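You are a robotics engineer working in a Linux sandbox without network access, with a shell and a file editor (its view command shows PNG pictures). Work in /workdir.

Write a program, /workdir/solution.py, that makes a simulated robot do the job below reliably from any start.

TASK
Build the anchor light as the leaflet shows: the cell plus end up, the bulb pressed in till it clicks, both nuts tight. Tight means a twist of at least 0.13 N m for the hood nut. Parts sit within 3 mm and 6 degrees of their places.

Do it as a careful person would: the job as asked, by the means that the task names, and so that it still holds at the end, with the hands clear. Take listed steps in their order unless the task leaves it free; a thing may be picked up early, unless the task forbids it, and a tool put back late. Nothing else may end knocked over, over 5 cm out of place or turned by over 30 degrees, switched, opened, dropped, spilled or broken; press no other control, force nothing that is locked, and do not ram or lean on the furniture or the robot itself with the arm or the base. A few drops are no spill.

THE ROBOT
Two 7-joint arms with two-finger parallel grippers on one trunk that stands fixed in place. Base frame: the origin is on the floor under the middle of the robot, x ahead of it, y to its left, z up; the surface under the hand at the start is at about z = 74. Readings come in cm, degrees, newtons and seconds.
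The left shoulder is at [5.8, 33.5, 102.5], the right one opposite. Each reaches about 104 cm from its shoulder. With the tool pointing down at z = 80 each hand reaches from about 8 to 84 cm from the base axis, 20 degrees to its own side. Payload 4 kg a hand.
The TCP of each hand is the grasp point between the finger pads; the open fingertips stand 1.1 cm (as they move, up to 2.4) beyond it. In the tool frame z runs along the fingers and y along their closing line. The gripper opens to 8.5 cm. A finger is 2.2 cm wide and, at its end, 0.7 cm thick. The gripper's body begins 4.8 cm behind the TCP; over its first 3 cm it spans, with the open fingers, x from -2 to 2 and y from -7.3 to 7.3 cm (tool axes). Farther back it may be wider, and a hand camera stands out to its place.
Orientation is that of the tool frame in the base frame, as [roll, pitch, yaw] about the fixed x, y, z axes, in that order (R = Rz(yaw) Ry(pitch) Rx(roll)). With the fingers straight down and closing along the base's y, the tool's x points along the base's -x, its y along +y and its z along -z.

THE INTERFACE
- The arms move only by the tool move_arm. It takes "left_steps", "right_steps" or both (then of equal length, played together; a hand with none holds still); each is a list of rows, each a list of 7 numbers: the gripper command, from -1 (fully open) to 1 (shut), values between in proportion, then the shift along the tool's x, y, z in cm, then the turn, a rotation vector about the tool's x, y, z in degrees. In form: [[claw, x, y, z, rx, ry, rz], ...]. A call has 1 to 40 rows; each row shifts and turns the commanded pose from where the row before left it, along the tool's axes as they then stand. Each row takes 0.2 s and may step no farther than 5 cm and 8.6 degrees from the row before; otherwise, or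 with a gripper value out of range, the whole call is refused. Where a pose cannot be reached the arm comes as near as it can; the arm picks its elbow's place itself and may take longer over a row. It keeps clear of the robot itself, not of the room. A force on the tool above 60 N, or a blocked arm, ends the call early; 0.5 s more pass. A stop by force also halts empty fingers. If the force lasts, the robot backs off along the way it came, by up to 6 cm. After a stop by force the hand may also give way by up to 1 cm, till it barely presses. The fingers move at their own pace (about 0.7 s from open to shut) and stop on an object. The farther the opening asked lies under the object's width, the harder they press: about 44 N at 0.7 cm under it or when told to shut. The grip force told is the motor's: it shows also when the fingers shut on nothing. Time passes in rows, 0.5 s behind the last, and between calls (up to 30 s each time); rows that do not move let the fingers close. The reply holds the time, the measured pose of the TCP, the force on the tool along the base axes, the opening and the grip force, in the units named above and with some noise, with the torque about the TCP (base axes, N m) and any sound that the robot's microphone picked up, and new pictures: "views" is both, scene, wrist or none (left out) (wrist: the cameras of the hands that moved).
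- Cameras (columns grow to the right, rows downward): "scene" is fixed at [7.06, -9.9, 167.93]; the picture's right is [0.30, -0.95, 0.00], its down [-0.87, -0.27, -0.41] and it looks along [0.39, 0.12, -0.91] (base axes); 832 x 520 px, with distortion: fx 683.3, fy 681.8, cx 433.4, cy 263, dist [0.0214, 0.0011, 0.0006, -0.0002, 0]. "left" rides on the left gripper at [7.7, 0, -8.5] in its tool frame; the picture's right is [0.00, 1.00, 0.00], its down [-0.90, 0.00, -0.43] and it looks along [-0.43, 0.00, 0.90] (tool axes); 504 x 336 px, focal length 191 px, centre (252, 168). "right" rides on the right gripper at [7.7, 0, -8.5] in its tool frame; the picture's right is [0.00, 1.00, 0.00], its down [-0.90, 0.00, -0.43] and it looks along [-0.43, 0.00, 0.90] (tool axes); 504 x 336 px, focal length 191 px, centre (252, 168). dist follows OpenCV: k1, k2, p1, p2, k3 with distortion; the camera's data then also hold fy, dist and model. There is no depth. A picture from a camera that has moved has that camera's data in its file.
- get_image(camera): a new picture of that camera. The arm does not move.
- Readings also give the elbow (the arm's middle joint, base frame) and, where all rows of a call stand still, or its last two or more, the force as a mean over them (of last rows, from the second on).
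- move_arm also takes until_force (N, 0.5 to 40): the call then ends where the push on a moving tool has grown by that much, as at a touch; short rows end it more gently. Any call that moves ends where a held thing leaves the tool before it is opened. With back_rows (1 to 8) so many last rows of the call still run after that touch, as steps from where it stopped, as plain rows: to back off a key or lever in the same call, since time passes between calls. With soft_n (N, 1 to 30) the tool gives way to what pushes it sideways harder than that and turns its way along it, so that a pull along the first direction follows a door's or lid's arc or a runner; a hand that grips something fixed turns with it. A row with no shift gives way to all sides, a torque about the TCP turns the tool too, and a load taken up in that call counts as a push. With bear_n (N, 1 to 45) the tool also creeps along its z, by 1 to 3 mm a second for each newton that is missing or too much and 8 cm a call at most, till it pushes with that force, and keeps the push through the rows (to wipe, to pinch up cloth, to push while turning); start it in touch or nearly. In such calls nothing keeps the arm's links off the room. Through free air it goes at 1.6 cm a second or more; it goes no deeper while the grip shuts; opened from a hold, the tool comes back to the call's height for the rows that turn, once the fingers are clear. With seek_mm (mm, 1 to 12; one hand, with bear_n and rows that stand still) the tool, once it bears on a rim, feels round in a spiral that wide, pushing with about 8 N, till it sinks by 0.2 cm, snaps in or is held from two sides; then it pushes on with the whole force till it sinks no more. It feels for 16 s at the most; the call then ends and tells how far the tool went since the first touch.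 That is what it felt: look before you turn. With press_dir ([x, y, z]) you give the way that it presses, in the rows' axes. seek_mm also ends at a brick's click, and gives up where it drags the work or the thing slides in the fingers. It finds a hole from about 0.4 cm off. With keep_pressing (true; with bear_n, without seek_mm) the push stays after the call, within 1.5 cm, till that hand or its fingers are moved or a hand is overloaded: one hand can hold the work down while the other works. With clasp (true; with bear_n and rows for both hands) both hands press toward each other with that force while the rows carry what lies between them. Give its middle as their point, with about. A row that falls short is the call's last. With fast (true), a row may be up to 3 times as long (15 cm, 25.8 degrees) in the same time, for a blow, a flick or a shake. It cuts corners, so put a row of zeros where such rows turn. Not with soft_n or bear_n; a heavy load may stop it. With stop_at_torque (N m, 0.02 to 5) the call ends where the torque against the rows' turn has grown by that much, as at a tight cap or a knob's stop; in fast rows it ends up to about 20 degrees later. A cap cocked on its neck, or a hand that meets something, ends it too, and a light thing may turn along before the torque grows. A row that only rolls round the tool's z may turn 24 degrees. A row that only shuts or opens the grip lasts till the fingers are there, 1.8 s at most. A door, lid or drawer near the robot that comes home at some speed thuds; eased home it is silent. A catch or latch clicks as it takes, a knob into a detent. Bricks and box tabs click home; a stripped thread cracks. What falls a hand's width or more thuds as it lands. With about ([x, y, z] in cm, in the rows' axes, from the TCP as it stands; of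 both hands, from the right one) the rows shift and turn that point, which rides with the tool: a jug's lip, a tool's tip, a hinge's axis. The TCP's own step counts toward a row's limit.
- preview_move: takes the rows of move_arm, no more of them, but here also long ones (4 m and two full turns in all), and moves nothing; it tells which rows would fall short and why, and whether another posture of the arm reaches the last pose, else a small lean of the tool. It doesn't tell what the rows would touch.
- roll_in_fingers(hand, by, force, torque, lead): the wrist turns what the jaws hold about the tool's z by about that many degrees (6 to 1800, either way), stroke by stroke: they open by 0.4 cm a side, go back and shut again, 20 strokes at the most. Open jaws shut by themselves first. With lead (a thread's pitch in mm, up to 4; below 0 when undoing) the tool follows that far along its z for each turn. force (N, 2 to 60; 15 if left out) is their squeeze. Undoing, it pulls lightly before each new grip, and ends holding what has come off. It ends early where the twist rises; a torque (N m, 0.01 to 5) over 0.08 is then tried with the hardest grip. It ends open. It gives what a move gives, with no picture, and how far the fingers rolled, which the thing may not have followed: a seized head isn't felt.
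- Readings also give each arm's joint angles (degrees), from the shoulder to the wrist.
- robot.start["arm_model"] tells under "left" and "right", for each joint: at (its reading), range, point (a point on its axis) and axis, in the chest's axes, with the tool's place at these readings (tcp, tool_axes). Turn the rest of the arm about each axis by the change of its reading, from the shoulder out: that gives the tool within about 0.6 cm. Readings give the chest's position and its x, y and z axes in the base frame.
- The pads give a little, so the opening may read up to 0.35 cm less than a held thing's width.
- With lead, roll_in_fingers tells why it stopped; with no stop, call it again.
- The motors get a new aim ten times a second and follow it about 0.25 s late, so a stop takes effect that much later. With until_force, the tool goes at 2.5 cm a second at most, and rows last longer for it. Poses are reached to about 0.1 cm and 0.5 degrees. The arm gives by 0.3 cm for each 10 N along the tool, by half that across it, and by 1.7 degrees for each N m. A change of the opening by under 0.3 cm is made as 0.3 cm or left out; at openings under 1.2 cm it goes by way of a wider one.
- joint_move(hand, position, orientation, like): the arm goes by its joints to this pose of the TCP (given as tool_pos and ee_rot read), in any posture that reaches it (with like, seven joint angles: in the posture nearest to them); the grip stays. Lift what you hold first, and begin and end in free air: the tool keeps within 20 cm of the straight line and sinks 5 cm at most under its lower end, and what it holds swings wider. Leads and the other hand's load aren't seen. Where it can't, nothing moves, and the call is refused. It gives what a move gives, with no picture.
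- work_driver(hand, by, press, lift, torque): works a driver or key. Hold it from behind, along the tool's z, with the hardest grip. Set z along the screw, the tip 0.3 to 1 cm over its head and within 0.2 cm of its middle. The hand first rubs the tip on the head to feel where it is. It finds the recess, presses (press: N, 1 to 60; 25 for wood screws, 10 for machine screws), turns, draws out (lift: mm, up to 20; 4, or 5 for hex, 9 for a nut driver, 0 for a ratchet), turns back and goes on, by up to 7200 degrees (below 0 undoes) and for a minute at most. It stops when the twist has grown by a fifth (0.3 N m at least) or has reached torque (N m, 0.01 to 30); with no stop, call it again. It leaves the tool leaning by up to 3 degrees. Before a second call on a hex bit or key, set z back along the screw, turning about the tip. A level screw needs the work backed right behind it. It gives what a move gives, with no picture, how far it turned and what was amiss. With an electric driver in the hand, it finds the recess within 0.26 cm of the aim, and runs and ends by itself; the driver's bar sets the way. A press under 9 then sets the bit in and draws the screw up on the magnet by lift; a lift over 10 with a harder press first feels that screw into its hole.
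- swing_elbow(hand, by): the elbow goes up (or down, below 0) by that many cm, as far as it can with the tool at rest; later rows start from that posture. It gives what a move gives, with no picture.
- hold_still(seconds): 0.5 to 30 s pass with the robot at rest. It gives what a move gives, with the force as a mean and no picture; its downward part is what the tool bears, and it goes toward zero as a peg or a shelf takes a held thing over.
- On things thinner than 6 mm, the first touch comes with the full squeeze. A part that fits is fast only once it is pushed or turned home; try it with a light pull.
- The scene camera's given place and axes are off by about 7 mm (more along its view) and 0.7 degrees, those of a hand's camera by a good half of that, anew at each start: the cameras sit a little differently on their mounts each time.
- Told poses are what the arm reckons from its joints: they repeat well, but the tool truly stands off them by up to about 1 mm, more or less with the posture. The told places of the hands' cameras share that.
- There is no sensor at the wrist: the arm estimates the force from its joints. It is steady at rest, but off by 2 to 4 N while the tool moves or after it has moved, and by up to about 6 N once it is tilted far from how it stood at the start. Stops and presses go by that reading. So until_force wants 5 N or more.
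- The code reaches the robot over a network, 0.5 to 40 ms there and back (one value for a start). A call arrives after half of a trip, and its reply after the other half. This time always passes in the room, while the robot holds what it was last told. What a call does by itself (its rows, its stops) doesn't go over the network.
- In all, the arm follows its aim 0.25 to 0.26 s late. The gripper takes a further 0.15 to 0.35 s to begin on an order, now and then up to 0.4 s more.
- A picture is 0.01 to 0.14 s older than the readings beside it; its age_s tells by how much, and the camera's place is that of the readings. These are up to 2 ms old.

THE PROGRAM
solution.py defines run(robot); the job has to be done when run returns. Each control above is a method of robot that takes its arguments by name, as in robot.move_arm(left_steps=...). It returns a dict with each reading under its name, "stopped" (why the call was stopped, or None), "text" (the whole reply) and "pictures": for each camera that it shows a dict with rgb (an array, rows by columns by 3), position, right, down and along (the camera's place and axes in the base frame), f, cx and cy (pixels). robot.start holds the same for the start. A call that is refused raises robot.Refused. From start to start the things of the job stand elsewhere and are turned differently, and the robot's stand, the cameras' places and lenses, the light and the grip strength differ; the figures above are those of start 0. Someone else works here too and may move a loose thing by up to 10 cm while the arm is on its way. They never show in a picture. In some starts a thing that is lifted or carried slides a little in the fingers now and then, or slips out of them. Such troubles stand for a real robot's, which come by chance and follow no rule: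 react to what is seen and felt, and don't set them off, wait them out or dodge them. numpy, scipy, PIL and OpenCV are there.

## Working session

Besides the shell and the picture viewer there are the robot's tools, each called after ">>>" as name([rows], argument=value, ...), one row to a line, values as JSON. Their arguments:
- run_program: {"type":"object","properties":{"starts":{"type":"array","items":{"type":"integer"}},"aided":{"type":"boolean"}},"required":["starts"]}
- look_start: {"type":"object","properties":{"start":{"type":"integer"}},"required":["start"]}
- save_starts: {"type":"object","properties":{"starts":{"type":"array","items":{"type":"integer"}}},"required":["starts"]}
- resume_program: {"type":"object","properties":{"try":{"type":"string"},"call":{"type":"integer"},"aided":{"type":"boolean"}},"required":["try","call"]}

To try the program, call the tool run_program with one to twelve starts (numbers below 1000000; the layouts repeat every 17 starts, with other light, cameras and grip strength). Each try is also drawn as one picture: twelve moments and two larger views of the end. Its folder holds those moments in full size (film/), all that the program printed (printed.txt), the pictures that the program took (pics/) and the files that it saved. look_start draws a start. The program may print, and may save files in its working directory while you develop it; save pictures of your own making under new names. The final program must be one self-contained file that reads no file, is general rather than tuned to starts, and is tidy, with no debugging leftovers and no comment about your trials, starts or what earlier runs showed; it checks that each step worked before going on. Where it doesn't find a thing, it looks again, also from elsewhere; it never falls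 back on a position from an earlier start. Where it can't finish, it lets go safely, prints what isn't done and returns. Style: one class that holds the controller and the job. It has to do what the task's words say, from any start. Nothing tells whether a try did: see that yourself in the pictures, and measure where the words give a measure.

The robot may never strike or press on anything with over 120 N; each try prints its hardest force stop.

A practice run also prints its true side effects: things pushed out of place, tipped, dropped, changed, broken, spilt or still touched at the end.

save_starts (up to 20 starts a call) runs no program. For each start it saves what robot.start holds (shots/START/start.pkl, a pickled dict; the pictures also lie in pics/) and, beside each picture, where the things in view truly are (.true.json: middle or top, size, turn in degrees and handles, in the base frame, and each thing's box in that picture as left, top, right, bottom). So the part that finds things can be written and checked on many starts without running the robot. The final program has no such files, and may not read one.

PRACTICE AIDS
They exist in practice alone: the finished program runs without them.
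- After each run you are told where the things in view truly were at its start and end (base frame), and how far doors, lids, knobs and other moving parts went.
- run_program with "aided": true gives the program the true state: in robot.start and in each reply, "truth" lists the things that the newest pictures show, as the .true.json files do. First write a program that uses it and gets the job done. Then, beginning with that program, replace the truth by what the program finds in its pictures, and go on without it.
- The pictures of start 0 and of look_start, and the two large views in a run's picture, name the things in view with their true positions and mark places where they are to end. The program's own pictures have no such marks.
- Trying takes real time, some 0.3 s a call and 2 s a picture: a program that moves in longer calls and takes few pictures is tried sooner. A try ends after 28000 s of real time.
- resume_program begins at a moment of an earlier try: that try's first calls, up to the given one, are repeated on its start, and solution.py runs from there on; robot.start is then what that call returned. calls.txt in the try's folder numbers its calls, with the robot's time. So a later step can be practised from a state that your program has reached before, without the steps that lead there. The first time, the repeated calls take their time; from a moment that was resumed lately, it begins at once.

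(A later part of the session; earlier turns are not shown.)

```bash
cd /workdir; cat src/b2_image.py src/c_motion.py src/d_calib.py
```

```text
# ---------------------------------------------------------------------------------- pictures

def sample(image, pixels):
    """An image's values at an array of (column, row) positions."""
    flat = np.asarray(pixels, np.float32).reshape(-1, 2)
    padded = np.resize(flat, (len(flat) // 1024 + 1, 1024, 2))
    values = cv2.remap(image, padded, None, cv2.INTER_LINEAR, borderMode=cv2.BORDER_REPLICATE)
    return values.reshape(-1, *image.shape[2:])[:len(flat)].reshape(*pixels.shape[:-1],
                                                                   *image.shape[2:])


def hidden(points, eye, shape):
    """Which points an eye cannot see because a solid of the shape lies between."""
    result = np.zeros(len(points), bool)
    rays = unit(points - eye)
    for piece in shape:
        way = piece.middle - eye
        near = (rays @ way) ** 2 > way @ way - piece.radius ** 2
        if piece.paint not in ('hole', 'bore') and near.any():
            outside = clearances(piece, points[near]) + 0.04
            rate = (eye - points[near]) @ piece.planes[:, :3].T
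            share = -outside / np.where(rate == 0, 1e-9, rate)
            result[near] |= (np.where(rate < 0, share, 0).max(1, initial=0)
                             < np.where(rate >= 0, share, 1).min(1, initial=1))
    return result


def bright_line(image, pixels, normals, reach):
    """How far along each normal a thin bright line lies, and how much brighter it is."""
    offsets = np.arange(-reach - 2, reach + 2.1, 0.25)
    places = pixels[:, None] + normals[:, None] * offsets[:, None]
    profile = sample(cv2.GaussianBlur(image, (0, 0), 0.7), places)
    ridge = profile[:, 8:-8] - np.maximum(profile[:, :-16], profile[:, 16:])
    weights = np.maximum(ridge - 0.3 * ridge.max(1, keepdims=True), 0) + 1e-9
    weights *= abs(offsets[8:-8] - offsets[8:-8][ridge.argmax(1), None]) < 1.5
    return weights @ offsets[8:-8] / weights.sum(1), ridge.max(1)


def grain_of(dx, dy, blur):
    """The direction of a picture's slopes at each pixel, as a vector at twice their angle."""
    xx, yy, xy = (cv2.GaussianBlur(np.atleast_3d(a * b).sum(2), (0, 0), blur)
                  for a, b in ((dx, dx), (dy, dy), (dx, dy)))
    return np.dstack([xx - yy, 2 * xy]) / (xx + yy + 0.015 ** 2)[..., None]


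def agreement(grain, pixels, normals):
    """How well the grain at some pixels agrees with lines that have these normals (-1 to 1)."""
    doubled = np.c_[normals[:, 0] ** 2 - normals[:, 1] ** 2, 2 * normals.prod(1)]
    return (sample(grain, pixels) * doubled).sum(-1)


def picture_maps(rgb, balance):
    """What the fits need of a picture: its slopes, its coarse and fine grain, and its paints."""
    detail, kernel = np.log(rgb.mean(2) + 20), np.float32([[-0.5, 0.5], [-0.5, 0.5]])
    detail -= cv2.GaussianBlur(detail, (0, 0), 1.0)
    fine = grain_of(cv2.filter2D(detail, -1, kernel), cv2.filter2D(detail, -1, kernel.T), 1.2)
    rgb = cv2.GaussianBlur(rgb, (0, 0), 0.7)
    clipped, burnt = rgb[..., 0] > 247, (rgb > (247, 247, 195)).all(2)
    red, green, blue = cv2.split(rgb * balance)
    grey = (red + green + blue) / 3
    layers = np.dstack([0.7 * grey, 1.2 * (red - green), 0.8 * (green - blue)])
    scale = 8 * (cv2.GaussianBlur(grey, (0, 0), 4) + 20)[..., None]
    dx, dy = (cv2.Sobel(layers, -1, *order) / scale for order in ((1, 0), (0, 1)))
    red, green, blue = (np.log(layer + 8) for layer in (red, green, blue))
    colour = np.dstack([blue - green, red - green + 0.4 * (blue - green), green])
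    density = {}
    for paint, (mean, spread) in PAINTS.items():
        errors = (colour - mean) / spread
        errors[clipped, 1] = errors[clipped, 1].clip(0)     # it may be redder than it looks
        density[paint] = np.exp(-0.5 * (errors ** 2).sum(2)) / np.prod(spread)
    density['yellow'][burnt] = density['pale'][burnt] = 100
    density['wood'] *= np.interp(green, WOOD_BRIGHTEST, (1, 0))
    ground = density['board'] + density['wood']
    paints = {paint: np.float32(own / (own + ground + 20)) for paint, own in density.items()}
    paints['none'] = np.float32(ground / (ground + 20))
    return Record(dx=dx, dy=dy, grain=grain_of(dx, dy, 0.8), fine=fine, paints=paints)


def nearest_edge(maps, pixels, normals, reach):
    """How far along each normal the nearest strong edge lies, and how clear it is (0 to 1)."""
    offsets = np.linspace(-2.5, 2.5, 21) * reach
    places = pixels[:, None] + normals[:, None] * offsets[:, None]
    dx, dy = sample(maps.dx, places), sample(maps.dy, places)
    nx, ny = normals.T[..., None, None]
    square, along = ((dx * nx + dy * ny) ** 2).sum(2), ((dx * ny - dy * nx) ** 2).sum(2)
    weights = np.maximum(square - along, 0) * np.exp(-0.5 * (offsets / reach) ** 2) + 1e-12
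    peak = weights.max(1)
    return weights @ offsets / weights.sum(1), np.sqrt(peak / (peak + 0.03 ** 2))


def features(name, eye):
    """What an eye sees of a shape: points along its edges with their steps, and painted points.

    The points of the paint 'none' lie just outside its outline.
    """
    shape, edges, faces, around = SHAPES[name], [], [], []
    for piece in shape:
        sight = eye - piece.points
        left, right = (sight * piece.left).sum(1), (sight * piece.right).sum(1)
        outline = left * right < 0
        edges.append(np.hstack([piece.points, piece.steps])[outline | piece.crease & (left > 0)])
        face = piece.points[~piece.crease & (left > 0.3 * length(eye))][::7]
        faces.append((piece.paint, face[~hidden(face, eye, shape)]))
        around.append((piece.points + 0.35 * unit(piece.left + piece.right))[outline][::3])
    edges, around = np.vstack(edges), np.vstack(around)
    edges = edges[(length(edges[:, 3:], axis=1) > 0.05) & ~hidden(edges[:, :3], eye, shape)]
    faces.append(('none', around[~hidden(2 * around - eye, eye, shape)]))
    return edges[:, :3], edges[:, 3:], faces


class AnchorLightBuilder:
    """Holds the robot's controls, what is known of the things on the table, and the job."""

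    def __init__(self, robot):
        self.robot = robot
        self.readings = dict(robot.start)
        self.opening = {hand: self.gap(hand) for hand in SIDE}
        self.mount = {}
        for hand in SIDE:
            picture, camera = robot.start['pictures'][hand], np.eye(4)
            camera[:3] = np.array([picture[k] for k in ('right', 'down', 'along', 'position')]).T
            self.mount[hand] = inverse(self.tool(hand)) @ camera
        self.green = {}         # the board's colour in each camera, to balance its pictures by
        self.board = None       # the pose of the middle of the board's top
        self.leaflet = None     # the pose of the leaflet
        self.parts = [Record(name=name, pose=None, score=0.0) for name in ORDER]
        self.things = []        # the board's fixtures, the base and the parts that have been found
        self.light = []         # the base and the parts that are seated on it
        self.decoys = []        # places where a close look did not bear out the part being sought
        self.held = None        # the part in the fingers
        self.snapped = False    # whether the part in work has been heard to click

    # ------------------------------------------------------------------------------ the arms

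    def call(self, control, **arguments):
        """Works one of the robot's controls and notes its readings and what it has heard."""
        try:
            reply = getattr(self.robot, control)(**arguments)
        except self.robot.Refused as refusal:
            raise RuntimeError(f'{control} was refused: {refusal}') from refusal
        self.readings.update(reply)
        self.snapped |= 'heard: snap' in reply['text']
        return reply

    def tool(self, hand):
        turn = Rotation.from_euler('xyz', self.readings[hand + '_ee_rot'], degrees=True)
        return pose(self.readings[hand + '_tool_pos'], turn.as_rotvec(degrees=True))

    def gap(self, hand):
        return self.readings[hand + '_finger_gap']

    def rows(self, hand, path, step, turn):
        """The rows of move_arm that lead from the tool's pose through the poses of a path."""
        rows, last = [], self.tool(hand)
        for end in path:
            for tool in between(hand, last, end, step, turn):
                rows.append(row(self.opening[hand], inverse(last) @ tool))
                last = tool
        return rows

    def move(self, hand, *path, step=3.5, turn=8.0, **options):
        """Moves through some poses. Only a touch that the options ask for may end it early."""
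        rows = self.rows(hand, path, step, turn)
        for first in range(0, len(rows), 40):
            reply = self.call('move_arm', **{hand + '_steps': rows[first:first + 40]}, **options)
            if reply['stopped']:
                break
        if reply['stopped'] and not (options and 'asked' in reply['stopped']):
            raise RuntimeError(f'the {hand} arm stopped: {reply["stopped"]}')
        return reply

    def grip(self, hand, opening):
        self.opening[hand] = opening
        self.move(hand, self.tool(hand))

    def lower(self, hand, end, step, force):
        """Goes down to a pose or to a touch; returns how far above the pose the tool ends."""
        self.move(hand, end, step=step, until_force=force)
        return self.tool(hand)[2, 3] - end[2, 3]

    def lift(self, hand, height):
        self.move(hand, shifted(self.tool(hand), z=height), step=1.2)

    def reachable(self, hand, *path):
        """Whether an arm can follow a path once the other one is out of the way."""
        self.make_way(hand)
        rows = self.rows(hand, path, 25, 35)
        try:
            reply = self.robot.preview_move(**{hand + '_steps': rows})
        except self.robot.Refused:
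            return False
        return 'every row is in reach' in reply['text']

    def ground(self, points):
        """The height of the nest, the board or the table under some points."""
        places = abs(carry(inverse(self.board), points)[..., :2])
        return (np.where((places < BOARD_HALF).all(-1), BOARD_Z, TABLE_Z)
                + NEST_TOP * (places < NEST_HALF).all(-1))

    def obstacles(self, *ignored):
        """Points on everything that stands up from the board or table."""
        edge = np.linspace(-1, 1, 81)
        rim = np.vstack([box(edge, (-1, 1), (0,)), box((-1, 1), edge, (0,))]) * (*BOARD_HALF, 0)
        return np.vstack([carry(self.board, rim)] + [carry(thing.pose, CLOUDS[thing.name])
                                                     for thing in self.others(self.held, *ignored)])

    def room(self, shape, tools, obstacles):
        """How near each piece of a shape comes, at some poses, to obstacles, ground or leaflet.

        It counts up to ROOMY. A finger's height is well known, so that counts threefold.
        """
        rooms = np.full(len(shape), ROOMY)
        for tool in tools:
            points = carry(inverse(tool), obstacles)
            for i, piece in enumerate(shape):
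                corners = carry(tool, piece.corners)
                leaflet = clearances(LEAFLET, carry(inverse(self.leaflet), corners)).min(0).max()
                height = (corners[:, 2] - self.ground(corners)).min()
                near = points[((points > piece.corners.min(0) - rooms[i])
                               & (points < piece.corners.max(0) + rooms[i])).all(1)]
                rooms[i] = min(rooms[i], leaflet, height * (3 if piece.paint == 'finger' else 1),
                               distance(piece, near) if len(near) else ROOMY)
                if rooms[i] <= 0:
                    return rooms
        return rooms

    def outline(self, hand):
        """The hand as it is now, with what it holds."""
        shape = hand_shape(round(self.gap(hand), 1))
        if self.held is not None:
            shape = shape + [solid('load', carry(self.held.in_hand, CLOUDS[self.held.name][::3]))]
        return shape

    def route(self, hand, end):
        """The lowest poses over the tool and over an end between which the way is clear."""
        shape, obstacles = self.outline(hand), self.obstacles()
        corners = np.vstack([piece.corners for piece in shape])
        for height in (7.5, 10.5, 13.5, 16, 18, 21, 24, 28):
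            ends = [shifted(tool, z=max(0, BOARD_Z + height - carry(tool, corners)[:, 2].min()))
                    for tool in (self.tool(hand), end)]
            if self.room(shape, between(hand, *ends, 1.5, 6), obstacles).min() > 1.5:
                break
        return ends

    def travel(self, hand, end):
        """Goes to a pose by a safe way, with the other arm out of the way."""
        self.make_way(hand)
        up, over = self.route(hand, end)
        self.move(hand, up, over, over)
        if length(self.tool(hand)[:3, 3] - over[:3, 3]) > 1.0:
            raise RuntimeError(f'the {hand} arm falls short of its aim')
        if over[2, 3] > end[2, 3] and self.lower(hand, end, 0.5, 12) > 0.5:
            raise RuntimeError(f'the {hand} hand met something on its way down')

    def make_way(self, hand):
        self.park('right' if hand == 'left' else 'left')

    def park(self, hand):
        """Takes an arm to its own side, high over the table, with its elbow up."""
        rest = pose((40, 48 * SIDE[hand], 108), (0, 0, 90 * SIDE[hand])) @ DOWN
        if length(self.tool(hand)[:3, 3] - rest[:3, 3]) < 2:
            return
        if self.board is None:
            here = self.tool(hand)
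            self.move(hand, shifted(here, x=min(0, 42 - here[0, 3]), z=110 - here[2, 3]))
        else:
            self.move(hand, *self.route(hand, rest), rest)
        if self.board is None or self.readings[hand + '_elbow'][2] < 130:
            angles = Rotation.from_matrix(rest[:3, :3]).as_euler('xyz', degrees=True)
            self.call('joint_move', hand=hand, position=rest[:3, 3].tolist(),
                      orientation=angles.tolist(), like=ELBOW_UP)

    # --------------------------------------------------------------------------- the cameras

    def look(self, hand):
        """A picture from a hand's camera, with the hand at rest."""
        self.call('hold_still', seconds=0.5)
        picture = self.robot.get_image(camera=hand)['pictures'][hand]
        return Record(hand=hand, tool=self.tool(hand), gap=self.gap(hand), f=picture['f'],
                      centre=np.array([picture['cx'], picture['cy']]) - 0.5,
                      rgb=picture['rgb'].astype(np.float32), maps=None)

    def camera(self, view):
        return view.tool @ self.mount[view.hand]

    def pixels(self, view, points):
        seen = carry(inverse(self.camera(view)), points)
        return seen[..., :2] / np.maximum(seen[..., 2:], 0.01) * view.f + view.centre

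    def across(self, view, points, steps):
        """Where an edge's points lie in a picture, its normals there and its steps' lengths."""
        pixels = self.pixels(view, points)
        along = (self.pixels(view, points + 0.01 * steps) - pixels) * 100
        return pixels, unit(along)[..., ::-1] * (1, -1), length(along, axis=-1)

    def screens(self, view, things):
        """The poses and shapes of the fingers and of some things, as they may block a view."""
        return ([(view.tool, hand_shape(round(view.gap, 1))[:5])]
                + [(thing.pose, SHAPES[thing.name]) for thing in things])

    def in_sight(self, view, points, things=()):
        """Which points are in the picture and hidden neither by the fingers nor by some things."""
        pixels, eye = self.pixels(view, points), self.camera(view)[:3, 3]
        seen = ((pixels > 3) & (pixels < np.array(view.rgb.shape[1::-1]) - 4)).all(-1)
        for frame, shape in self.screens(view, things):
            back = inverse(frame)
            seen[seen] = ~hidden(carry(back, points[seen]), carry(back, eye), shape)
        return seen

    def find_board(self, view):
        """The board's rough pose from the greenest part of a picture, or None."""
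        xs, ys, steps = np.arange(10, 100, 0.5), np.arange(-60, 60, 0.5), np.arange(-30, 30.1, 0.5)
        cells, offsets = box(xs, ys, (BOARD_Z,)), box(steps, steps, (0,))
        red, green, _ = sample(cv2.GaussianBlur(view.rgb, (0, 0), 1), self.pixels(view, cells)).T
        seen, greenness = self.in_sight(view, cells), np.log((green + 8) / (red + 8))
        votes = np.where(greenness > np.percentile(greenness[seen], 93) - 0.12, 1, -1) * seen
        best = 0.25, None
        for yaw in range(-20, 21, 2):
            mask = (abs(carry(yawed(-yaw), offsets)[:, :2]) <= BOARD_HALF).all(1)
            match = cv2.filter2D(np.float32(votes).reshape(len(xs), -1), -1,
                                 np.float32(mask / mask.sum()).reshape(len(steps), -1),
                                 borderType=cv2.BORDER_CONSTANT)
            if match.max() > best[0]:
                best = match.max(), pose(cells[match.argmax()], (0, 0, yaw))
        return best[1]

    def calibrate(self, hand, views):
        """Fits the board's pose and the camera's place on the hand to the board's white line."""
        edge, told, rough = np.linspace(-0.97, 0.97, 70), self.mount[hand], self.board
        line = np.vstack([box(edge, (-1, 1), (0,)), box((-1, 1), edge, (0,))]) * (*LINE_HALF, 0)
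        steps = np.repeat([[1, 0, 0], [0, 1, 0]], 2 * len(edge), axis=0)

        def misses(values):
            self.mount[hand] = told @ pose(values[:3], values[3:6])
            self.board = rough @ pose((*values[6:8], 0), (0, 0, values[8]))
            return np.concatenate(
                [((self.pixels(view, carry(self.board, points)) - pixels) * normals).sum(1)
                 for view, points, pixels, normals in found] + [values[:6]])

        values = np.zeros(9)
        for reach in (10, 7, 4, 3, 2, 2):
            found, points = [], carry(self.board, line)
            for view in views:
                pixels, normals, _ = self.across(view, points, steps @ self.board[:3, :3].T)
                offsets, strength = bright_line(view.rgb[..., 2], pixels, normals, reach)
                good = self.in_sight(view, points) & (strength > 8)
                found.append((view, line[good], (pixels + normals * offsets[:, None])[good],
                              normals[good]))
            values = least_squares(misses, values, loss='cauchy', f_scale=reach / 7).x
            errors = abs(misses(values))
        if len(errors) < 200 or np.median(errors) > 0.5:
            self.mount[hand], self.board = told, rough
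            raise RuntimeError(f'the {hand} camera does not make out the line round the board')
        field = carry(self.board, box(*[np.linspace(-0.9, 0.9, 20)] * 2, (0,)) * (*BOARD_HALF, 0))
        self.green[hand] = np.median(np.vstack(
            [sample(view.rgb, self.pixels(view, field))[self.in_sight(view, field)]
             for view in views]), axis=0)
```

```bash
cd /workdir; cat src/e_find.py src/f_locate.py
```

```text
    # ------------------------------------------------------------------------ finding things

    def maps(self, view):
        if view.maps is None:
            view.maps = picture_maps(view.rgb, BOARD_RGB / self.green[view.hand])
        return view.maps

    def others(self, *things):
        return without(self.things, things)

    def loose(self):
        return without(self.parts, self.light)

    def sighting(self, thing, view):
        """The edges and painted points of a thing that a view shows, in the base frame."""
        eye = carry(inverse(thing.pose), self.camera(view)[:3, 3])
        points, steps, faces = features(thing.name, eye)
        paints = np.array([paint for paint, face in faces for _ in face])
        everything = carry(thing.pose, np.vstack([points] + [face for _, face in faces]))
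        seen = self.in_sight(view, everything, self.others(thing))
        edge, face = seen[:len(points)], seen[len(points):]
        return Record(points=everything[:len(points)][edge], faces=everything[len(points):][face],
                      steps=steps[edge] @ thing.pose[:3, :3].T, paints=paints[face])

    def likeness(self, thing, views, offsets=np.zeros((1, 3))):
        """How well the views show a thing's edges and paints (up to 1), for some shifts of it."""
        sums, counts = np.zeros((3, len(offsets))), np.array([15.0, 5.0, 5.0])
        for view in views:
            seen, maps = self.sighting(thing, view), self.maps(view)
            _, normals, lengths = self.across(view, seen.points, seen.steps)
            pixels = self.pixels(view, seen.points + offsets[:, None])
            sums[0] += agreement(maps.grain, pixels, normals) @ lengths
            counts[0] += lengths.sum()
            for paint in set(seen.paints):
                pixels = self.pixels(view, seen.faces[seen.paints == paint] + offsets[:, None])
                sums[1 + (paint == 'none')] += sample(maps.paints[paint], pixels).sum(1)
                counts[1 + (paint == 'none')] += pixels.shape[1]
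                if paint == 'none' and thing.name in PARTS:     # its paint has to end with it
                    sums[2] -= sample(maps.paints[PARTS[thing.name].paint], pixels).sum(1)
        result = (np.array([0.55, 0.3, 0.15]) / counts) @ sums
        if thing.name == 'nut':
            if not is_round('nut', thing.pose):
                result += 0.25 * self.knurl(thing, views, offsets)
            place = carry(inverse(self.board), centre(thing))[:2]
            if (abs(place - LETTERS) < LETTERS_HALF).all():
                result -= 0.1       # the white letters look somewhat like a nut
        return result - 0.1 * any(length(centre(thing) - place) < 2 for place in self.decoys)

    def knurl(self, nut, views, offsets):
        """How well the fine lines on a lying nut run along its axis, for some shifts of it."""
        head, total, count = SHAPES['nut'][1], np.zeros(len(offsets)), 3
        for view in views:
            eye = carry(inverse(nut.pose), self.camera(view)[:3, 3])
            facing = (abs(head.steps[:, 2]) > 0.3) & (head.left @ unit(eye) > 0.7)
            points = carry(nut.pose, head.points[facing])
            points = points[self.in_sight(view, points, self.others(nut))]
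            _, normals, _ = self.across(view, points, nut.pose[:3, 2])
            pixels = self.pixels(view, points + offsets[:, None]) + 0.5
            total += agreement(self.maps(view).fine, pixels, normals).sum(1)
            count += len(points)
        return total / count

    def fit(self, things, views, slack, frame):
        """Moves some things, as one, so that their edges lie on those in the views.

        slack tells how far they may be expected to move and turn along and about a frame's axes.
        """
        values = np.zeros(6)
        places = [inverse(frame) @ thing.pose for thing in things]
        for reach in (1.8, 1.4, 1.2, 1, 1, 0.8, 0.8):
            rows, wanted = [np.diag(1 / np.array(slack))], [-values / slack]
            for thing, view in product(things, views):
                seen = self.sighting(thing, view)
                pixels, normals, lengths = self.across(view, seen.points, seen.steps)
                offsets, clarity = nearest_edge(self.maps(view), pixels, normals, reach)
                weights = clarity * np.sqrt(np.minimum(lengths, 3) / (1 + (offsets / reach) ** 2))
                arms = np.radians(seen.points - frame[:3, 3])
                ways = [*frame[:3, :3].T, *[np.cross(axis, arms) for axis in frame[:3, :3].T]]
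                rates = [((self.pixels(view, seen.points + 0.01 * way) - pixels) * normals).sum(1)
                         for way in ways]
                rows.append(np.array(rates).T * 100 * weights[:, None])
                wanted.append(1.4 * offsets * weights)
            values += np.linalg.lstsq(np.vstack(rows), np.concatenate(wanted), rcond=None)[0]
            for thing, place in zip(things, places):
                thing.pose = frame @ pose(values[:3], values[3:]) @ place

    def resting(self, name, place, tilt, yaw):
        """The pose in which a part rests over a place, perhaps leaning on the board's edge."""
        above = pose((place[0], place[1], 0))
        turned = yawed(yaw) @ pitched(tilt) @ pose((0, 0, -HEIGHTS[name] / 2))
        corners = [piece.corners for piece in SHAPES[name]]
        points = carry(turned, np.vstack([CLOUDS[name], *corners]))
        points[:, 2] = self.ground(carry(above, points)) - points[:, 2]
        planes = ConvexHull(points).equations
        planes = planes[planes[:, 2] > 0.05]
        heights = -planes[:, 3] / planes[:, 2]
        lean = np.degrees(np.cross((0, 0, 1), planes[heights.argmin(), :3]))
        if not 4 < length(lean) < 25 or tilt == 90 and abs(lean @ turned[:3, 2]) > 4:
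            return shifted(above, z=heights.min()) @ turned
        return shifted(above, z=heights.min()) @ pose(turn=lean) @ turned

    def settle(self, part, views):
        """Fits a resting part to the views; returns its likeness, or 0 if its place is taken.

        Only the board's fixtures may reach into it, as a peg does under the hollow lens.
        """
        level = min(abs(tilt_of(part) - tilt) for tilt in (0, 90, 180)) < 3
        shifts = box(*[np.linspace(-0.4, 0.4, 9)] * 2, (0,))
        part.pose = shifted(part.pose, *shifts[self.likeness(part, views, shifts).argmax()])
        slack = np.array(LEVEL if level else LEANING)
        if is_round(part.name, part.pose):
            slack[5] = 0.01
        self.fit([part], views, slack, pose(centre(part)))
        for other in self.others(part):
            inward = 0.0 if other.name == 'fixtures' else overlap(other, part)
            if max(inward, overlap(part, other)) > 0.35:
                return 0.0
        return self.likeness(part, views)[0]

    def spots(self, part, views, around, radius):
        """The places, the best first, where the views show most of a part's paint."""
        facts, steps = PARTS[part.name], np.arange(-radius, radius + 0.1, 0.4)
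        cells = box(steps + around[0], steps + around[1], (0,))
        cells[:, 2] = self.ground(cells) + facts.level
        total, count = np.zeros(len(cells)), np.full(len(cells), 0.7)
        on_table = carry(inverse(self.board), cells)[:, 0] > TABLE_FRONT
        for view in views:
            free = np.pad(np.ones(np.array(view.rgb.shape[:2]) - 2, np.float32), 1)
            for frame, shape in self.screens(view, self.others(part)):
                for piece in shape:
                    corners = self.pixels(view, carry(frame, piece.corners)).clip(-2000, 2000)
                    cv2.fillConvexPoly(free, cv2.convexHull(corners.round().astype(np.int32)), 0)
            pixels, eye = self.pixels(view, cells), self.camera(view)[:3, 3]
            behind = eye + (cells - eye) * (eye[2] - TABLE_Z) / (eye[2] - cells[:, 2:])
            back = inverse(self.leaflet)
            off_leaflet = ~hidden(carry(back, behind), carry(back, eye), [LEAFLET])
            weights = sample(free, pixels) * on_table * off_leaflet
            total += weights * sample(self.maps(view).paints[facts.paint], pixels)
            count += weights
        heat, size = (total / count).reshape(len(steps), -1), RADII[part.name] / 0.4
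        heat = (cv2.GaussianBlur(heat, (0, 0), 0.6 * size)
                - 0.8 * cv2.GaussianBlur(heat, (0, 0), 1.5 * size))
        peaks = np.flatnonzero((heat == cv2.dilate(heat, np.ones((7, 7))))
                               & (heat > max(0.03, 0.3 * heat.max())))
        return cells[peaks[np.argsort(-heat.flat[peaks])][:8]]

    def search(self, part, views, around, radius):
        """Gives a part the pose near a place that the views bear out best; returns its likeness."""
        def trial(near, place, tilt, yaw, step, count):
            shifts = box(*[step * np.arange(-count, count + 1)] * 2, (0,))
            shifts[:, 2] = self.ground(place + shifts) - self.ground(place)
            part.pose = self.resting(part.name, place, tilt, yaw)
            scores = self.likeness(part, near, shifts)
            return Record(score=scores.max(), place=place + shifts[scores.argmax()], tilt=tilt,
                          yaw=yaw, near=near)

        guesses, fits = [], [Record(score=0.0, pose=part.pose)]
        for spot in [centre(part), *self.spots(part, views, around, radius)]:
            near = [view for view in views if self.in_sight(view, spot[None], self.others(part))[0]]
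            near = sorted(near, key=lambda view: length(self.camera(view)[:3, 3] - spot))[:4]
            for tilt in PARTS[part.name].tilts:
                reach = 14 if part.name == 'lens' and tilt == 0 else 5
                guesses += [trial(near, spot, tilt, yaw, 0.25, reach)
                            for yaw in directions(part.name, tilt)]
        guesses.sort(key=lambda guess: -guess.score)
        for guess in guesses[:5] + list({guess.tilt: guess for guess in guesses[::-1]}.values()):
            turns = (0,) if is_round(part.name, pitched(guess.tilt)) else (-8, -4, 0, 4, 8)
            guess = max((trial(guess.near, guess.place, guess.tilt, guess.yaw + turn, 0.1, 4)
                         for turn in turns), key=lambda guess: guess.score)
            part.pose = self.resting(part.name, guess.place, guess.tilt, guess.yaw)
            fits.append(Record(score=self.settle(part, guess.near), pose=part.pose))
        best = max(fits, key=lambda fit: fit.score)
        part.pose = best.pose
        return best.score

    def survey(self, spread):
        """Pictures of the whole work area from both hands, whose cameras it calibrates as well."""
        views = []
        if self.board is None:
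            self.seek_board()
        for hand, side in SIDE.items():
            self.opening[hand], own = FULL_GAP, []
            for x, y, yaw in ((-6, 5, 10), (-3, 21, 25), (-3, 17, 100), (2, 14, 180), (-3, 8, 250)):
                place = carry(self.board, (x, y * side * spread, 23))
                tool = pose(place, (0, 0, yaw * side)) @ DOWN
                if self.reachable(hand, tool):
                    self.travel(hand, tool)
                    own.append(self.look(hand))
            if hand not in self.green:
                self.calibrate(hand, own)
            views += own
        return views

    def seek_board(self):
        """Looks from high over the table, at one place after another, till the board is seen."""
        for hand, (x, y) in product(SIDE, ((42, 8), (36, -4), (48, 16), (50, 0))):
            self.make_way(hand)
            tool = pose((x, y * SIDE[hand], 105), (0, 0, 20 * SIDE[hand])) @ DOWN
            self.move(hand, tool, tool)
            self.board = self.find_board(self.look(hand))
            if self.board is not None:
                self.leaflet = self.board @ pose((17, 0, TABLE_Z - BOARD_Z))    # at the nearest
                return
        raise RuntimeError('the board is not to be seen')

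    def find_leaflet(self, views):
        """Finds the leaflet's lower edge, at which the table's wood ends behind the board."""
        along, best = np.arange(-36, 36.1), -np.inf
        strip = box((-0.75, -0.25, 0.25, 0.75), along, (0,))
        for x, yaw in product(np.arange(17, 21, 0.2), range(-6, 7)):
            frame = self.board @ pose((x, 0, TABLE_Z - BOARD_Z), (0, 0, yaw))
            points, steps = carry(frame, strip), []
            for view in views:
                wood = sample(self.maps(view).paints['none'], self.pixels(view, points))
                seen = self.in_sight(view, points).reshape(4, -1).all(0)
                steps.append(np.array([1, 1, -1, -1]) @ wood.reshape(4, -1) * seen)
            sums = np.convolve(np.sum(steps, axis=0) - 0.5, np.ones(43), 'same')
            if sums.max() > best:
                best, self.leaflet = sums.max(), frame @ pose((0, along[sums.argmax()], 0))

    def take_stock(self):
        """Finds the board, the base, the leaflet and the parts."""
        for spread in SPREADS:
            try:
                views = self.survey(spread)
            except RuntimeError as trouble:
                print(f'Trouble: {trouble}.')
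                continue
            self.light = [Record(name='base', pose=self.board @ yawed(90))]
            self.things = [Record(name='fixtures', pose=self.board), *self.light]
            if self.settle(self.light[0], views) > LIKELY:
                self.find_leaflet(views)
                self.discover(self.parts, views)
                return
        raise LookupError('the base is not to be found in its nest on the board')

    def claim(self, parts, views):
        """Gives one part after another the likeliest place still free; returns their total score.

        A part stays unknown if no place is likely.
        """
        self.things = self.others(*parts)
        for part in parts:
            part.pose = self.board
            part.score = self.search(part, views, self.board[:2, 3], 48)
            if part.score > LIKELY - 0.04:
                self.things.append(part)
            else:
                part.pose = None
        return sum(part.score for part in parts)

    def discover(self, parts, views):
        """Looks for some parts all over a survey, the large ones first.

        Those that are in doubt may have been taken for one another, so they try the other order.
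        """
        parts = sorted(parts, key=lambda part: -RADII[part.name])
        self.claim(parts, views)
        unsure = [part for part in parts if part.score < SURE]
        total = sum(part.score for part in unsure)
        if len(unsure) > 1 and self.claim(unsure[::-1], views) < total:
            self.claim(unsure, views)

    def inspect(self, part):
        """Takes close pictures of a part's last known place from two directions."""
        place, obstacles, options, views = centre(part), self.obstacles(), [], []
        for hand, yaw, height in product(SIDE, range(0, 271, 30), (14, 19, 24)):
            over = pose((*place[:2], BOARD_Z + height), (0, 0, yaw * SIDE[hand]))
            view = Record(hand=hand, tool=over @ pose((1.5, 0, 0)) @ DOWN, gap=FULL_GAP)
            eye, points, blocked = self.camera(view)[:3, 3], place + ring(1, 0, corners=8), 0.0
            for frame, shape in self.screens(view, self.others(part)):
                back = inverse(frame)
                blocked += hidden(carry(back, points), carry(back, eye), shape).mean()
            options.append((strain(hand, view.tool) + 4 * blocked + 0.15 * height, view))
        for cost, view in sorted(options, key=lambda option: option[0]):
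            if (cost < np.inf and len(views) < 2
                    and all(seen.tool[:3, 0] @ view.tool[:3, 0] < 0.3 for seen in views)
                    and self.room(hand_shape(FULL_GAP), [view.tool], obstacles).min() > 1.5
                    and self.reachable(view.hand, view.tool)):
                self.opening[view.hand] = FULL_GAP
                self.travel(view.hand, view.tool)
                views.append(self.look(view.hand))
        return views

    def locate(self, part):
        """Finds where a loose part is now, close by its last place or else anywhere."""
        for spread in (*SPREADS, None):
            for _ in range(2 if part.pose is not None else 0):
                views, last = self.inspect(part), centre(part)
                likeness = self.search(part, views, last, 13)
                if likeness > LIKELY and length(centre(part) - last) < 3:
                    self.decoys = []
                    self.keep_track(views, part)
                    return
            if part.pose is not None:
                self.decoys.append(centre(part))
            if spread:
                views = self.survey(spread)
                self.keep_track(views, part)
                self.discover([other for other in self.loose()
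                               if other is part or other.score < SURE], views)
        raise LookupError(f'the {part.name} is not to be found')

    def keep_track(self, views, known):
        """Follows the other loose parts, where the views show that they have been moved."""
        for part in self.loose():
            if part is not known and part.pose is not None:
                last, middle = part.pose, centre(part)
                near = [view for view in views if length(view.tool[:3, 3] - middle) < 27
                        and self.in_sight(view, middle[None], self.others(part))[0]]
                if (near and self.likeness(part, near)[0] < PLAUSIBLE
                        and self.search(part, views, middle, 13) < LIKELY + 0.05):
                    part.pose = last
```

```bash
cd /workdir; cat src/g_plan.py src/h_job.py
```

```text
    # ------------------------------------------------------------------------------ planning

    def seats(self, part, hand):
        """The poses in which a part is seated; a nut's are those from which a hand can screw it."""
        seat = self.light[0].pose @ pose((0, 0, PARTS[part.name].seat))
        if part.name != 'nut':
            return stances(part.name, [seat])
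        yaw = 90 * SIDE[hand] - 90 + STROKE / 2
        seats = [seat @ pose((x, 0, 0), (0, 0, yaw)) for x in (-ROD, ROD)]
        return [seat for seat in seats
                if all(length(thing.pose[:3, 3] - seat[:3, 3]) > 2 for thing in self.light)]

    def free_places(self, part, tilt):
        """Poses in which a part can rest at the emptiest places on the board."""
        obstacles = self.obstacles(part)[:, :2]

        def merit(place):
            place = carry(self.board, place)[:2]
            free = min(length(obstacles - place, axis=1).min(), 7)
            return free - 0.02 * length(place - centre(part)[:2])

        places = sorted(box((-9, -4.5, 0, 4.5, 9), (-18, -15, -12, 12, 15, 18), (0,)), key=merit)
        yaws = range(30, 151, 30) if tilt or part.name in EARED else (0,)
        return [self.resting(part.name, carry(self.board, place), tilt, yaw * np.sign(place[1]))
                for place, yaw in product(places[-5:], yaws)]

    def ranked(self, hand, part, hold, choices, plays=(1.2, 0.7), least=(0.1, 0.5)):
        """The best few of some poses of a part for a hand that holds it so, or comes to do so.

        Each comes with a cost and with the opening, by one of the plays wider than the part, at
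        which the fingers and the rest of the hand have the least room that is asked for.
        """
        width, obstacles, best = hold.width, self.obstacles(part), []
        options = [Record(pose=choice, tool=choice @ hold.tool) for choice in choices]
        options = [option for option in options if option.tool[2, 2] < -0.3]
        for option in options:
            option.cost = (strain(hand, option.tool) + strain(hand, shifted(option.tool, z=12))
                           + 4 * (1 + option.tool[2, 2]) ** 2)
        for option in sorted(options, key=lambda option: option.cost):
            if option.cost >= (best[2].cost if len(best) > 2 else np.inf):
                break
            shut = self.room(hand_shape(width), [option.tool], obstacles)
            column = [shifted(option.tool, z=z) for z in (0, 1, 2.5, 4.5, 7, 10, 14)]
            for play in plays if shut.min() > least[0] else ():
                opened = self.room(hand_shape(round(width + play, 1)), column, obstacles)
                fingers, body = np.split(np.minimum(shut, opened), [2])
                if fingers.min() > least[0] and body.min() > least[1]:
                    squeeze = np.r_[np.maximum(1.2 - fingers, 0), ROOMY - body]
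                    cost = option.cost + 1.5 * (plays[0] - play) + 2 * squeeze @ squeeze
                    best.append(Record(pose=option.pose, tool=option.tool, cost=cost,
                                       opening=width + play))
            best.sort(key=lambda option: option.cost)
        return best[:3]

    def picks(self, part, frame, ways, least):
        """The plans, the cheapest first, that take a part from a pose to the ends of some ways."""
        poses = stances(part.name, [frame])
        plans = [Record(hand=way.hand, hold=way.hold, seats=way.seats, start=start, end=end)
                 for way in ways if way.ends
                 for start in self.ranked(way.hand, part, way.hold, poses, (2.2, 1.1, 0.5), least)
                 for end in way.ends]
        return sorted(plans, key=cost_of)[:15]

    def plans(self, part, least):
        """Yields plans to pick a part up, with some least room, and to take it on; the best first.

        It goes to its seat if one hold will do for both. Otherwise it is first stood up at a free
        place or, failing that, laid down there, in a pose from which it gets on well.
        """
        grips = list(product(SIDE, holds(part.name)))
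        ways = [Record(hand=hand, hold=hold, seats=True,
                       ends=self.ranked(hand, part, hold, self.seats(part, hand)))
                for hand, hold in grips if hold.seats]
        yield from self.picks(part, part.pose, ways, least)
        for tilt in (0, 90):
            onward = [plan for place in self.free_places(part, tilt)
                      for plan in self.picks(part, place, ways, least)[:1]]
            onward.sort(key=cost_of)
            poses = stances(part.name, [plan.start.pose for plan in onward[:8]])
            relays = [Record(hand=hand, hold=hold, seats=False,
                             ends=self.ranked(hand, part, hold, poses)) for hand, hold in grips]
            yield from self.picks(part, part.pose, relays, least)
            ways += relays

    def plan(self, part):
        """The best plan for a part that an arm can follow; a narrow one if there is no other."""
        for least in ((0.45, 0.9), (0.2, 0.5)):
            for plan in self.plans(part, least):
                stops = product((plan.start.tool, plan.end.tool), (14, 0, 14))
                if self.reachable(plan.hand, *[shifted(tool, z=z) for tool, z in stops]):
                    return plan
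        raise RuntimeError(f'no hand can get at the {part.name}')

    # ------------------------------------------------------------------------ handling parts

    def in_fingers(self, part):
        return (self.readings[part.hand + '_gripper_force'] > 6
                and abs(self.gap(part.hand) - part.hold.width) < 0.45)

    def check_grip(self, part):
        if not self.in_fingers(part):
            raise RuntimeError(f'the {part.name} is not in the fingers')

    def pick(self, part, plan):
        """Takes a last look at a part from just above it, grips it and lifts it."""
        hand = part.hand = plan.hand
        part.pose, part.hold = plan.start.pose, plan.hold
        self.opening[hand], last = plan.start.opening, centre(part)
        self.travel(hand, shifted(plan.start.tool, z=4))
        likeness = self.settle(part, [self.look(hand)])
        tool = part.pose @ plan.hold.tool
        room = self.room(self.outline(hand), [tool], self.obstacles(part)).min()
        if likeness < PLAUSIBLE or length(centre(part) - last) > 0.45 or room < 0.05:
            raise RuntimeError(f'the {part.name} has been moved')
        self.move(hand, shifted(tool, z=3))
        if self.lower(hand, tool, 0.4, 8) > 0.3:
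            raise RuntimeError(f'the fingers met something beside the {part.name}')
        part.in_hand = inverse(self.tool(hand)) @ part.pose
        part.in_hand[1, 3] = inverse(plan.hold.tool)[1, 3]
        self.grip(hand, plan.hold.width - PARTS[part.name].squeeze)
        self.check_grip(part)
        self.held = part
        self.lift(hand, 7)
        self.check_grip(part)

    def aim(self, part, goal, height):
        """Carries the held part over a goal and sees there how it sits in the fingers."""
        self.travel(part.hand, shifted(goal, z=height) @ inverse(part.in_hand))
        return self.watch(part)

    def watch(self, part):
        """Sees how the held part sits in the fingers, in which it may have slid or turned."""
        view, guesses = self.look(part.hand), []
        self.check_grip(part)
        slides = box((0,), (0,), np.linspace(-1.2, 1.2, 25))
        doubt = np.where(abs(slides[:, 2]) > 0.05, 0.07 + 0.06 * abs(slides[:, 2]), 0)
        for spin in range(-30, 31, 3) if part.name in EARED else (0,):
            part.pose = view.tool @ part.in_hand @ yawed(spin)
            scores = self.likeness(part, [view], slides) - doubt
            guesses.append((scores.max(), shifted(part.pose, *slides[scores.argmax()])))
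        part.pose = max(guesses, key=lambda guess: guess[0])[1]
        self.fit([part], [view], IN_HAND, view.tool @ pose((0, 0, fingertip(view.gap) - 0.7)))
        part.in_hand = inverse(view.tool) @ part.pose
        return view

    def release(self, part, opening):
        self.held = None
        self.grip(part.hand, opening)
        self.lift(part.hand, 5)

    def put_down(self, part, end):
        """Sets the held part down on the board."""
        self.aim(part, end.pose, 3)
        tool = end.pose @ inverse(part.in_hand)
        self.move(part.hand, shifted(tool, z=2))
        self.lower(part.hand, shifted(tool, z=-0.4), 0.2, 6)
        part.pose = end.pose
        self.release(part, end.opening)

    def seat(self, part, end):
        """Lowers the held part into its place on the light; feels for the way in if it catches."""
        hand, base, facts = part.hand, self.light[0], PARTS[part.name]
        place, hover = inverse(base.pose) @ end.pose, facts.entry + 1.5
        for _ in range(3):
            view = self.aim(part, base.pose @ place, hover)
            self.fit(self.light, [view], NESTED, pose(centre(base)))
            goal = base.pose @ place
            tool = goal @ inverse(part.in_hand)
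            if self.room(hand_shape(part.hold.width)[2:], [tool], self.obstacles()).min() < 0.1:
                raise RuntimeError(f'the {part.name} sits too askew in the fingers')
            self.move(hand, *[shifted(tool, z=facts.entry + 0.8)] * 2)
            deep = shifted(tool, z=-0.8)
            if all(self.lower(hand, deep, 0.25, force) > 0.8 + facts.margin for force in (7, 9)):
                self.bear(hand, 12, seek_mm=3)
                self.lower(hand, shifted(self.tool(hand), z=-facts.entry - 0.8), 0.25, 7)
                self.watch(part)
            self.check_grip(part)
            if self.snapped or abs((self.tool(hand) @ part.in_hand - goal)[2, 3]) < facts.margin:
                part.pose = goal
                return
            self.lift(hand, tool[2, 3] + hover - self.tool(hand)[2, 3])
        raise RuntimeError(f'the {part.name} does not go into its place')

    def bear(self, hand, force, **options):
        """Presses straight down, from where the tool is, with a force."""
        tool = self.tool(hand)
        self.call('move_arm', **{hand + '_steps': self.rows(hand, [tool] * 6, 1, 1)},
                  bear_n=force, press_dir=(-tool[2, :3]).tolist(), **options)

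    def confirm(self, part):
        """Looks whether a part that was let go at its seat is there, if need be from elsewhere."""
        def seen(views):
            shifts = box(*[(-0.1, 0, 0.1)] * 3)
            down, up = (self.likeness(part, views, shifts + (0, 0, z)).max() for z in (0, 1.2))
            return down > max(PLAUSIBLE, up - 0.05)

        if not seen([self.look(part.hand)]) and not seen(self.inspect(part)):
            raise RuntimeError(f'the {part.name} is not seen in its place')

    def recover(self):
        """Sets down what is still held and takes the hands up and away from the work."""
        part = self.held
        if part is not None and self.in_fingers(part):
            places = stances(part.name, self.free_places(part, 0) + self.free_places(part, 90))
            for end in self.ranked(part.hand, part, part.hold, places)[:1]:
                self.put_down(part, end)
        self.held = None
        for hand in SIDE:
            if self.tool(hand)[2, 3] < 100:
                self.grip(hand, min(self.gap(hand) + 1.0, FULL_GAP))
                self.lift(hand, 6)

    # ------------------------------------------------------------------------------- the job

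    def install(self, part):
        """Gets a part to its seat, starting afresh whenever something goes wrong."""
        troubles = []
        for _ in range(12):
            try:
                if troubles:
                    self.recover()
                self.locate(part)
                plan = self.plan(part)
                self.pick(part, plan)
                if not plan.seats:
                    self.put_down(part, plan.end)
                    continue
                self.seat(part, plan.end)
                if part.name == 'nut':
                    self.start_thread(part)
                self.release(part, plan.end.opening)
                self.confirm(part)
                self.light.append(part)
                return
            except RuntimeError as trouble:
                print(f'Trouble: {trouble}.')
                troubles.append(str(trouble))
                if troubles.count(str(trouble)) > 3:
                    break
        raise RuntimeError(f'the {part.name} could not be put in place')

    def press(self, bulb):
        """Pushes the bulb down with the shut fingertips, harder and harder, till it clicks."""
        hand = bulb.hand
        tool = (pose(carry(bulb.pose, (0, 0, HEIGHTS['bulb'] + fingertip(0))))
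                @ yawed(heading(self.light[0].pose[:, 0]) - 90 + 90 * SIDE[hand]) @ DOWN)
        self.opening[hand] = 0.0
        self.travel(hand, shifted(tool, z=2))
        self.lower(hand, shifted(tool, z=-0.8), 0.2, 6)
        touch = self.tool(hand)
        for force in (15, 22, 30, 38, 45, 45):
            if not self.snapped:
                self.bear(hand, force)
        if not self.snapped:
            self.move(hand, touch)
            self.move(hand, shifted(touch, z=-1.6), step=0.1)
        self.lift(hand, 6)
        if not self.snapped:
            raise RuntimeError('the bulb has not clicked')

    def spin(self, nut, strokes):
        """Runs a nut down its rod, or up it with strokes below 0; tells whether it came to bear.

        The stroke lies across the line of the rods, where the knob leaves the fingers room.
        """
        hand, shut = nut.hand, nut.hold.width - PARTS['nut'].squeeze
        there, back = (shut, AJAR) if strokes > 0 else (AJAR, shut)
        for _ in range(0, abs(strokes), 3):
            rows, last = [], self.tool(hand)
            for _ in range(3):
                nut.pose = shifted(nut.pose, z=-np.sign(strokes) * PITCH * STROKE / 360)
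                start = nut.pose @ nut.hold.tool
                rows += [row(there), *[row(there, yawed(STROKE / 4))] * 4, row(there),
                         row(back), *[row(back, yawed(-STROKE / 4))] * 4,
                         row(back, inverse(last) @ start)]
                last = start
            guard = {'stop_at_torque': TWIST + 0.1} if strokes > 0 else {}
            if self.call('move_arm', **{hand + '_steps': rows + [row(shut)]}, **guard)['stopped']:
                return True
            self.check_grip(nut)
        return False

    def regrip(self, nut, phase=0.0):
        """Takes a new grip on a nut, with full force and some degrees into the stroke."""
        self.grip(nut.hand, AJAR)
        self.move(nut.hand, *[nut.pose @ nut.hold.tool @ yawed(phase)] * 2)
        self.grip(nut.hand, 0.0)
        self.check_grip(nut)

    def start_thread(self, nut):
        """Screws a nut down to just over the hood, which one tight nut alone would tip.

        A nut that jams on the way is taken off again.
        """
        self.held = None
        for strokes in range(3, 19, 3):
            if self.spin(nut, 3):
                self.regrip(nut)
                if self.spin(nut, 3):
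                    self.regrip(nut)
                    self.spin(nut, -strokes - 6)
                    self.held = nut
                    self.lift(nut.hand, 4)
                    raise RuntimeError('the nut jams on its thread')

    def twist(self, nut):
        """Turns a nut till it stands the full twist twice running; returns how far that was."""
        hand, phase, total, stands = nut.hand, 0.0, 0.0, 0
        for _ in range(14):
            self.regrip(nut, phase)
            start = self.tool(hand)
            reply = self.move(hand, start @ yawed(STROKE - phase), stop_at_torque=TWIST)
            turned = turn_of(inverse(start) @ self.tool(hand))[2]
            phase, total = (phase + turned) % FLAT, total + turned
            stands = stands + 1 if reply['stopped'] and turned < 9 else 0
            if stands == 2:
                return total
        raise RuntimeError('a nut does not get tight')

    def tighten(self, nuts):
        """Tightens the nuts by turns, till the work on one has left the other tight."""
        for count, nut in enumerate(nuts[::-1] * 3):
            self.opening[nut.hand] = AJAR
            self.travel(nut.hand, nut.pose @ nut.hold.tool)
            if count < 2:
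                self.spin(nut, 9)
            turned = self.twist(nut)
            self.release(nut, AJAR)
            if count >= 2 and turned < FLAT:
                return
        raise RuntimeError('the nuts do not stay tight')

    def build(self):
        """Does the job; where it cannot go on it lets go safely and tells what is left."""
        left = [f'putting in the {name}' for name in ORDER] + ['tightening the nuts']
        try:
            for hand in sorted(SIDE, key=lambda hand: -SIDE[hand] * self.tool(hand)[1, 3]):
                self.park(hand)
            self.take_stock()
            for part in self.parts:
                self.snapped = False
                self.install(part)
                if part.name == 'bulb':
                    self.press(part)
                left.pop(0)
            self.tighten(self.parts[-2:])
            print('The anchor light is built.')
        except (RuntimeError, LookupError, ValueError) as trouble:
            print(f'Stopping: {trouble}. Not done: {", ".join(left)}.')
        for step in (self.recover, partial(self.park, 'left'), partial(self.park, 'right')):
            try:
                step()
            except RuntimeError as trouble:
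                print(f'Trouble in clearing the hands: {trouble}.')


def run(robot):
    AnchorLightBuilder(robot).build()
```

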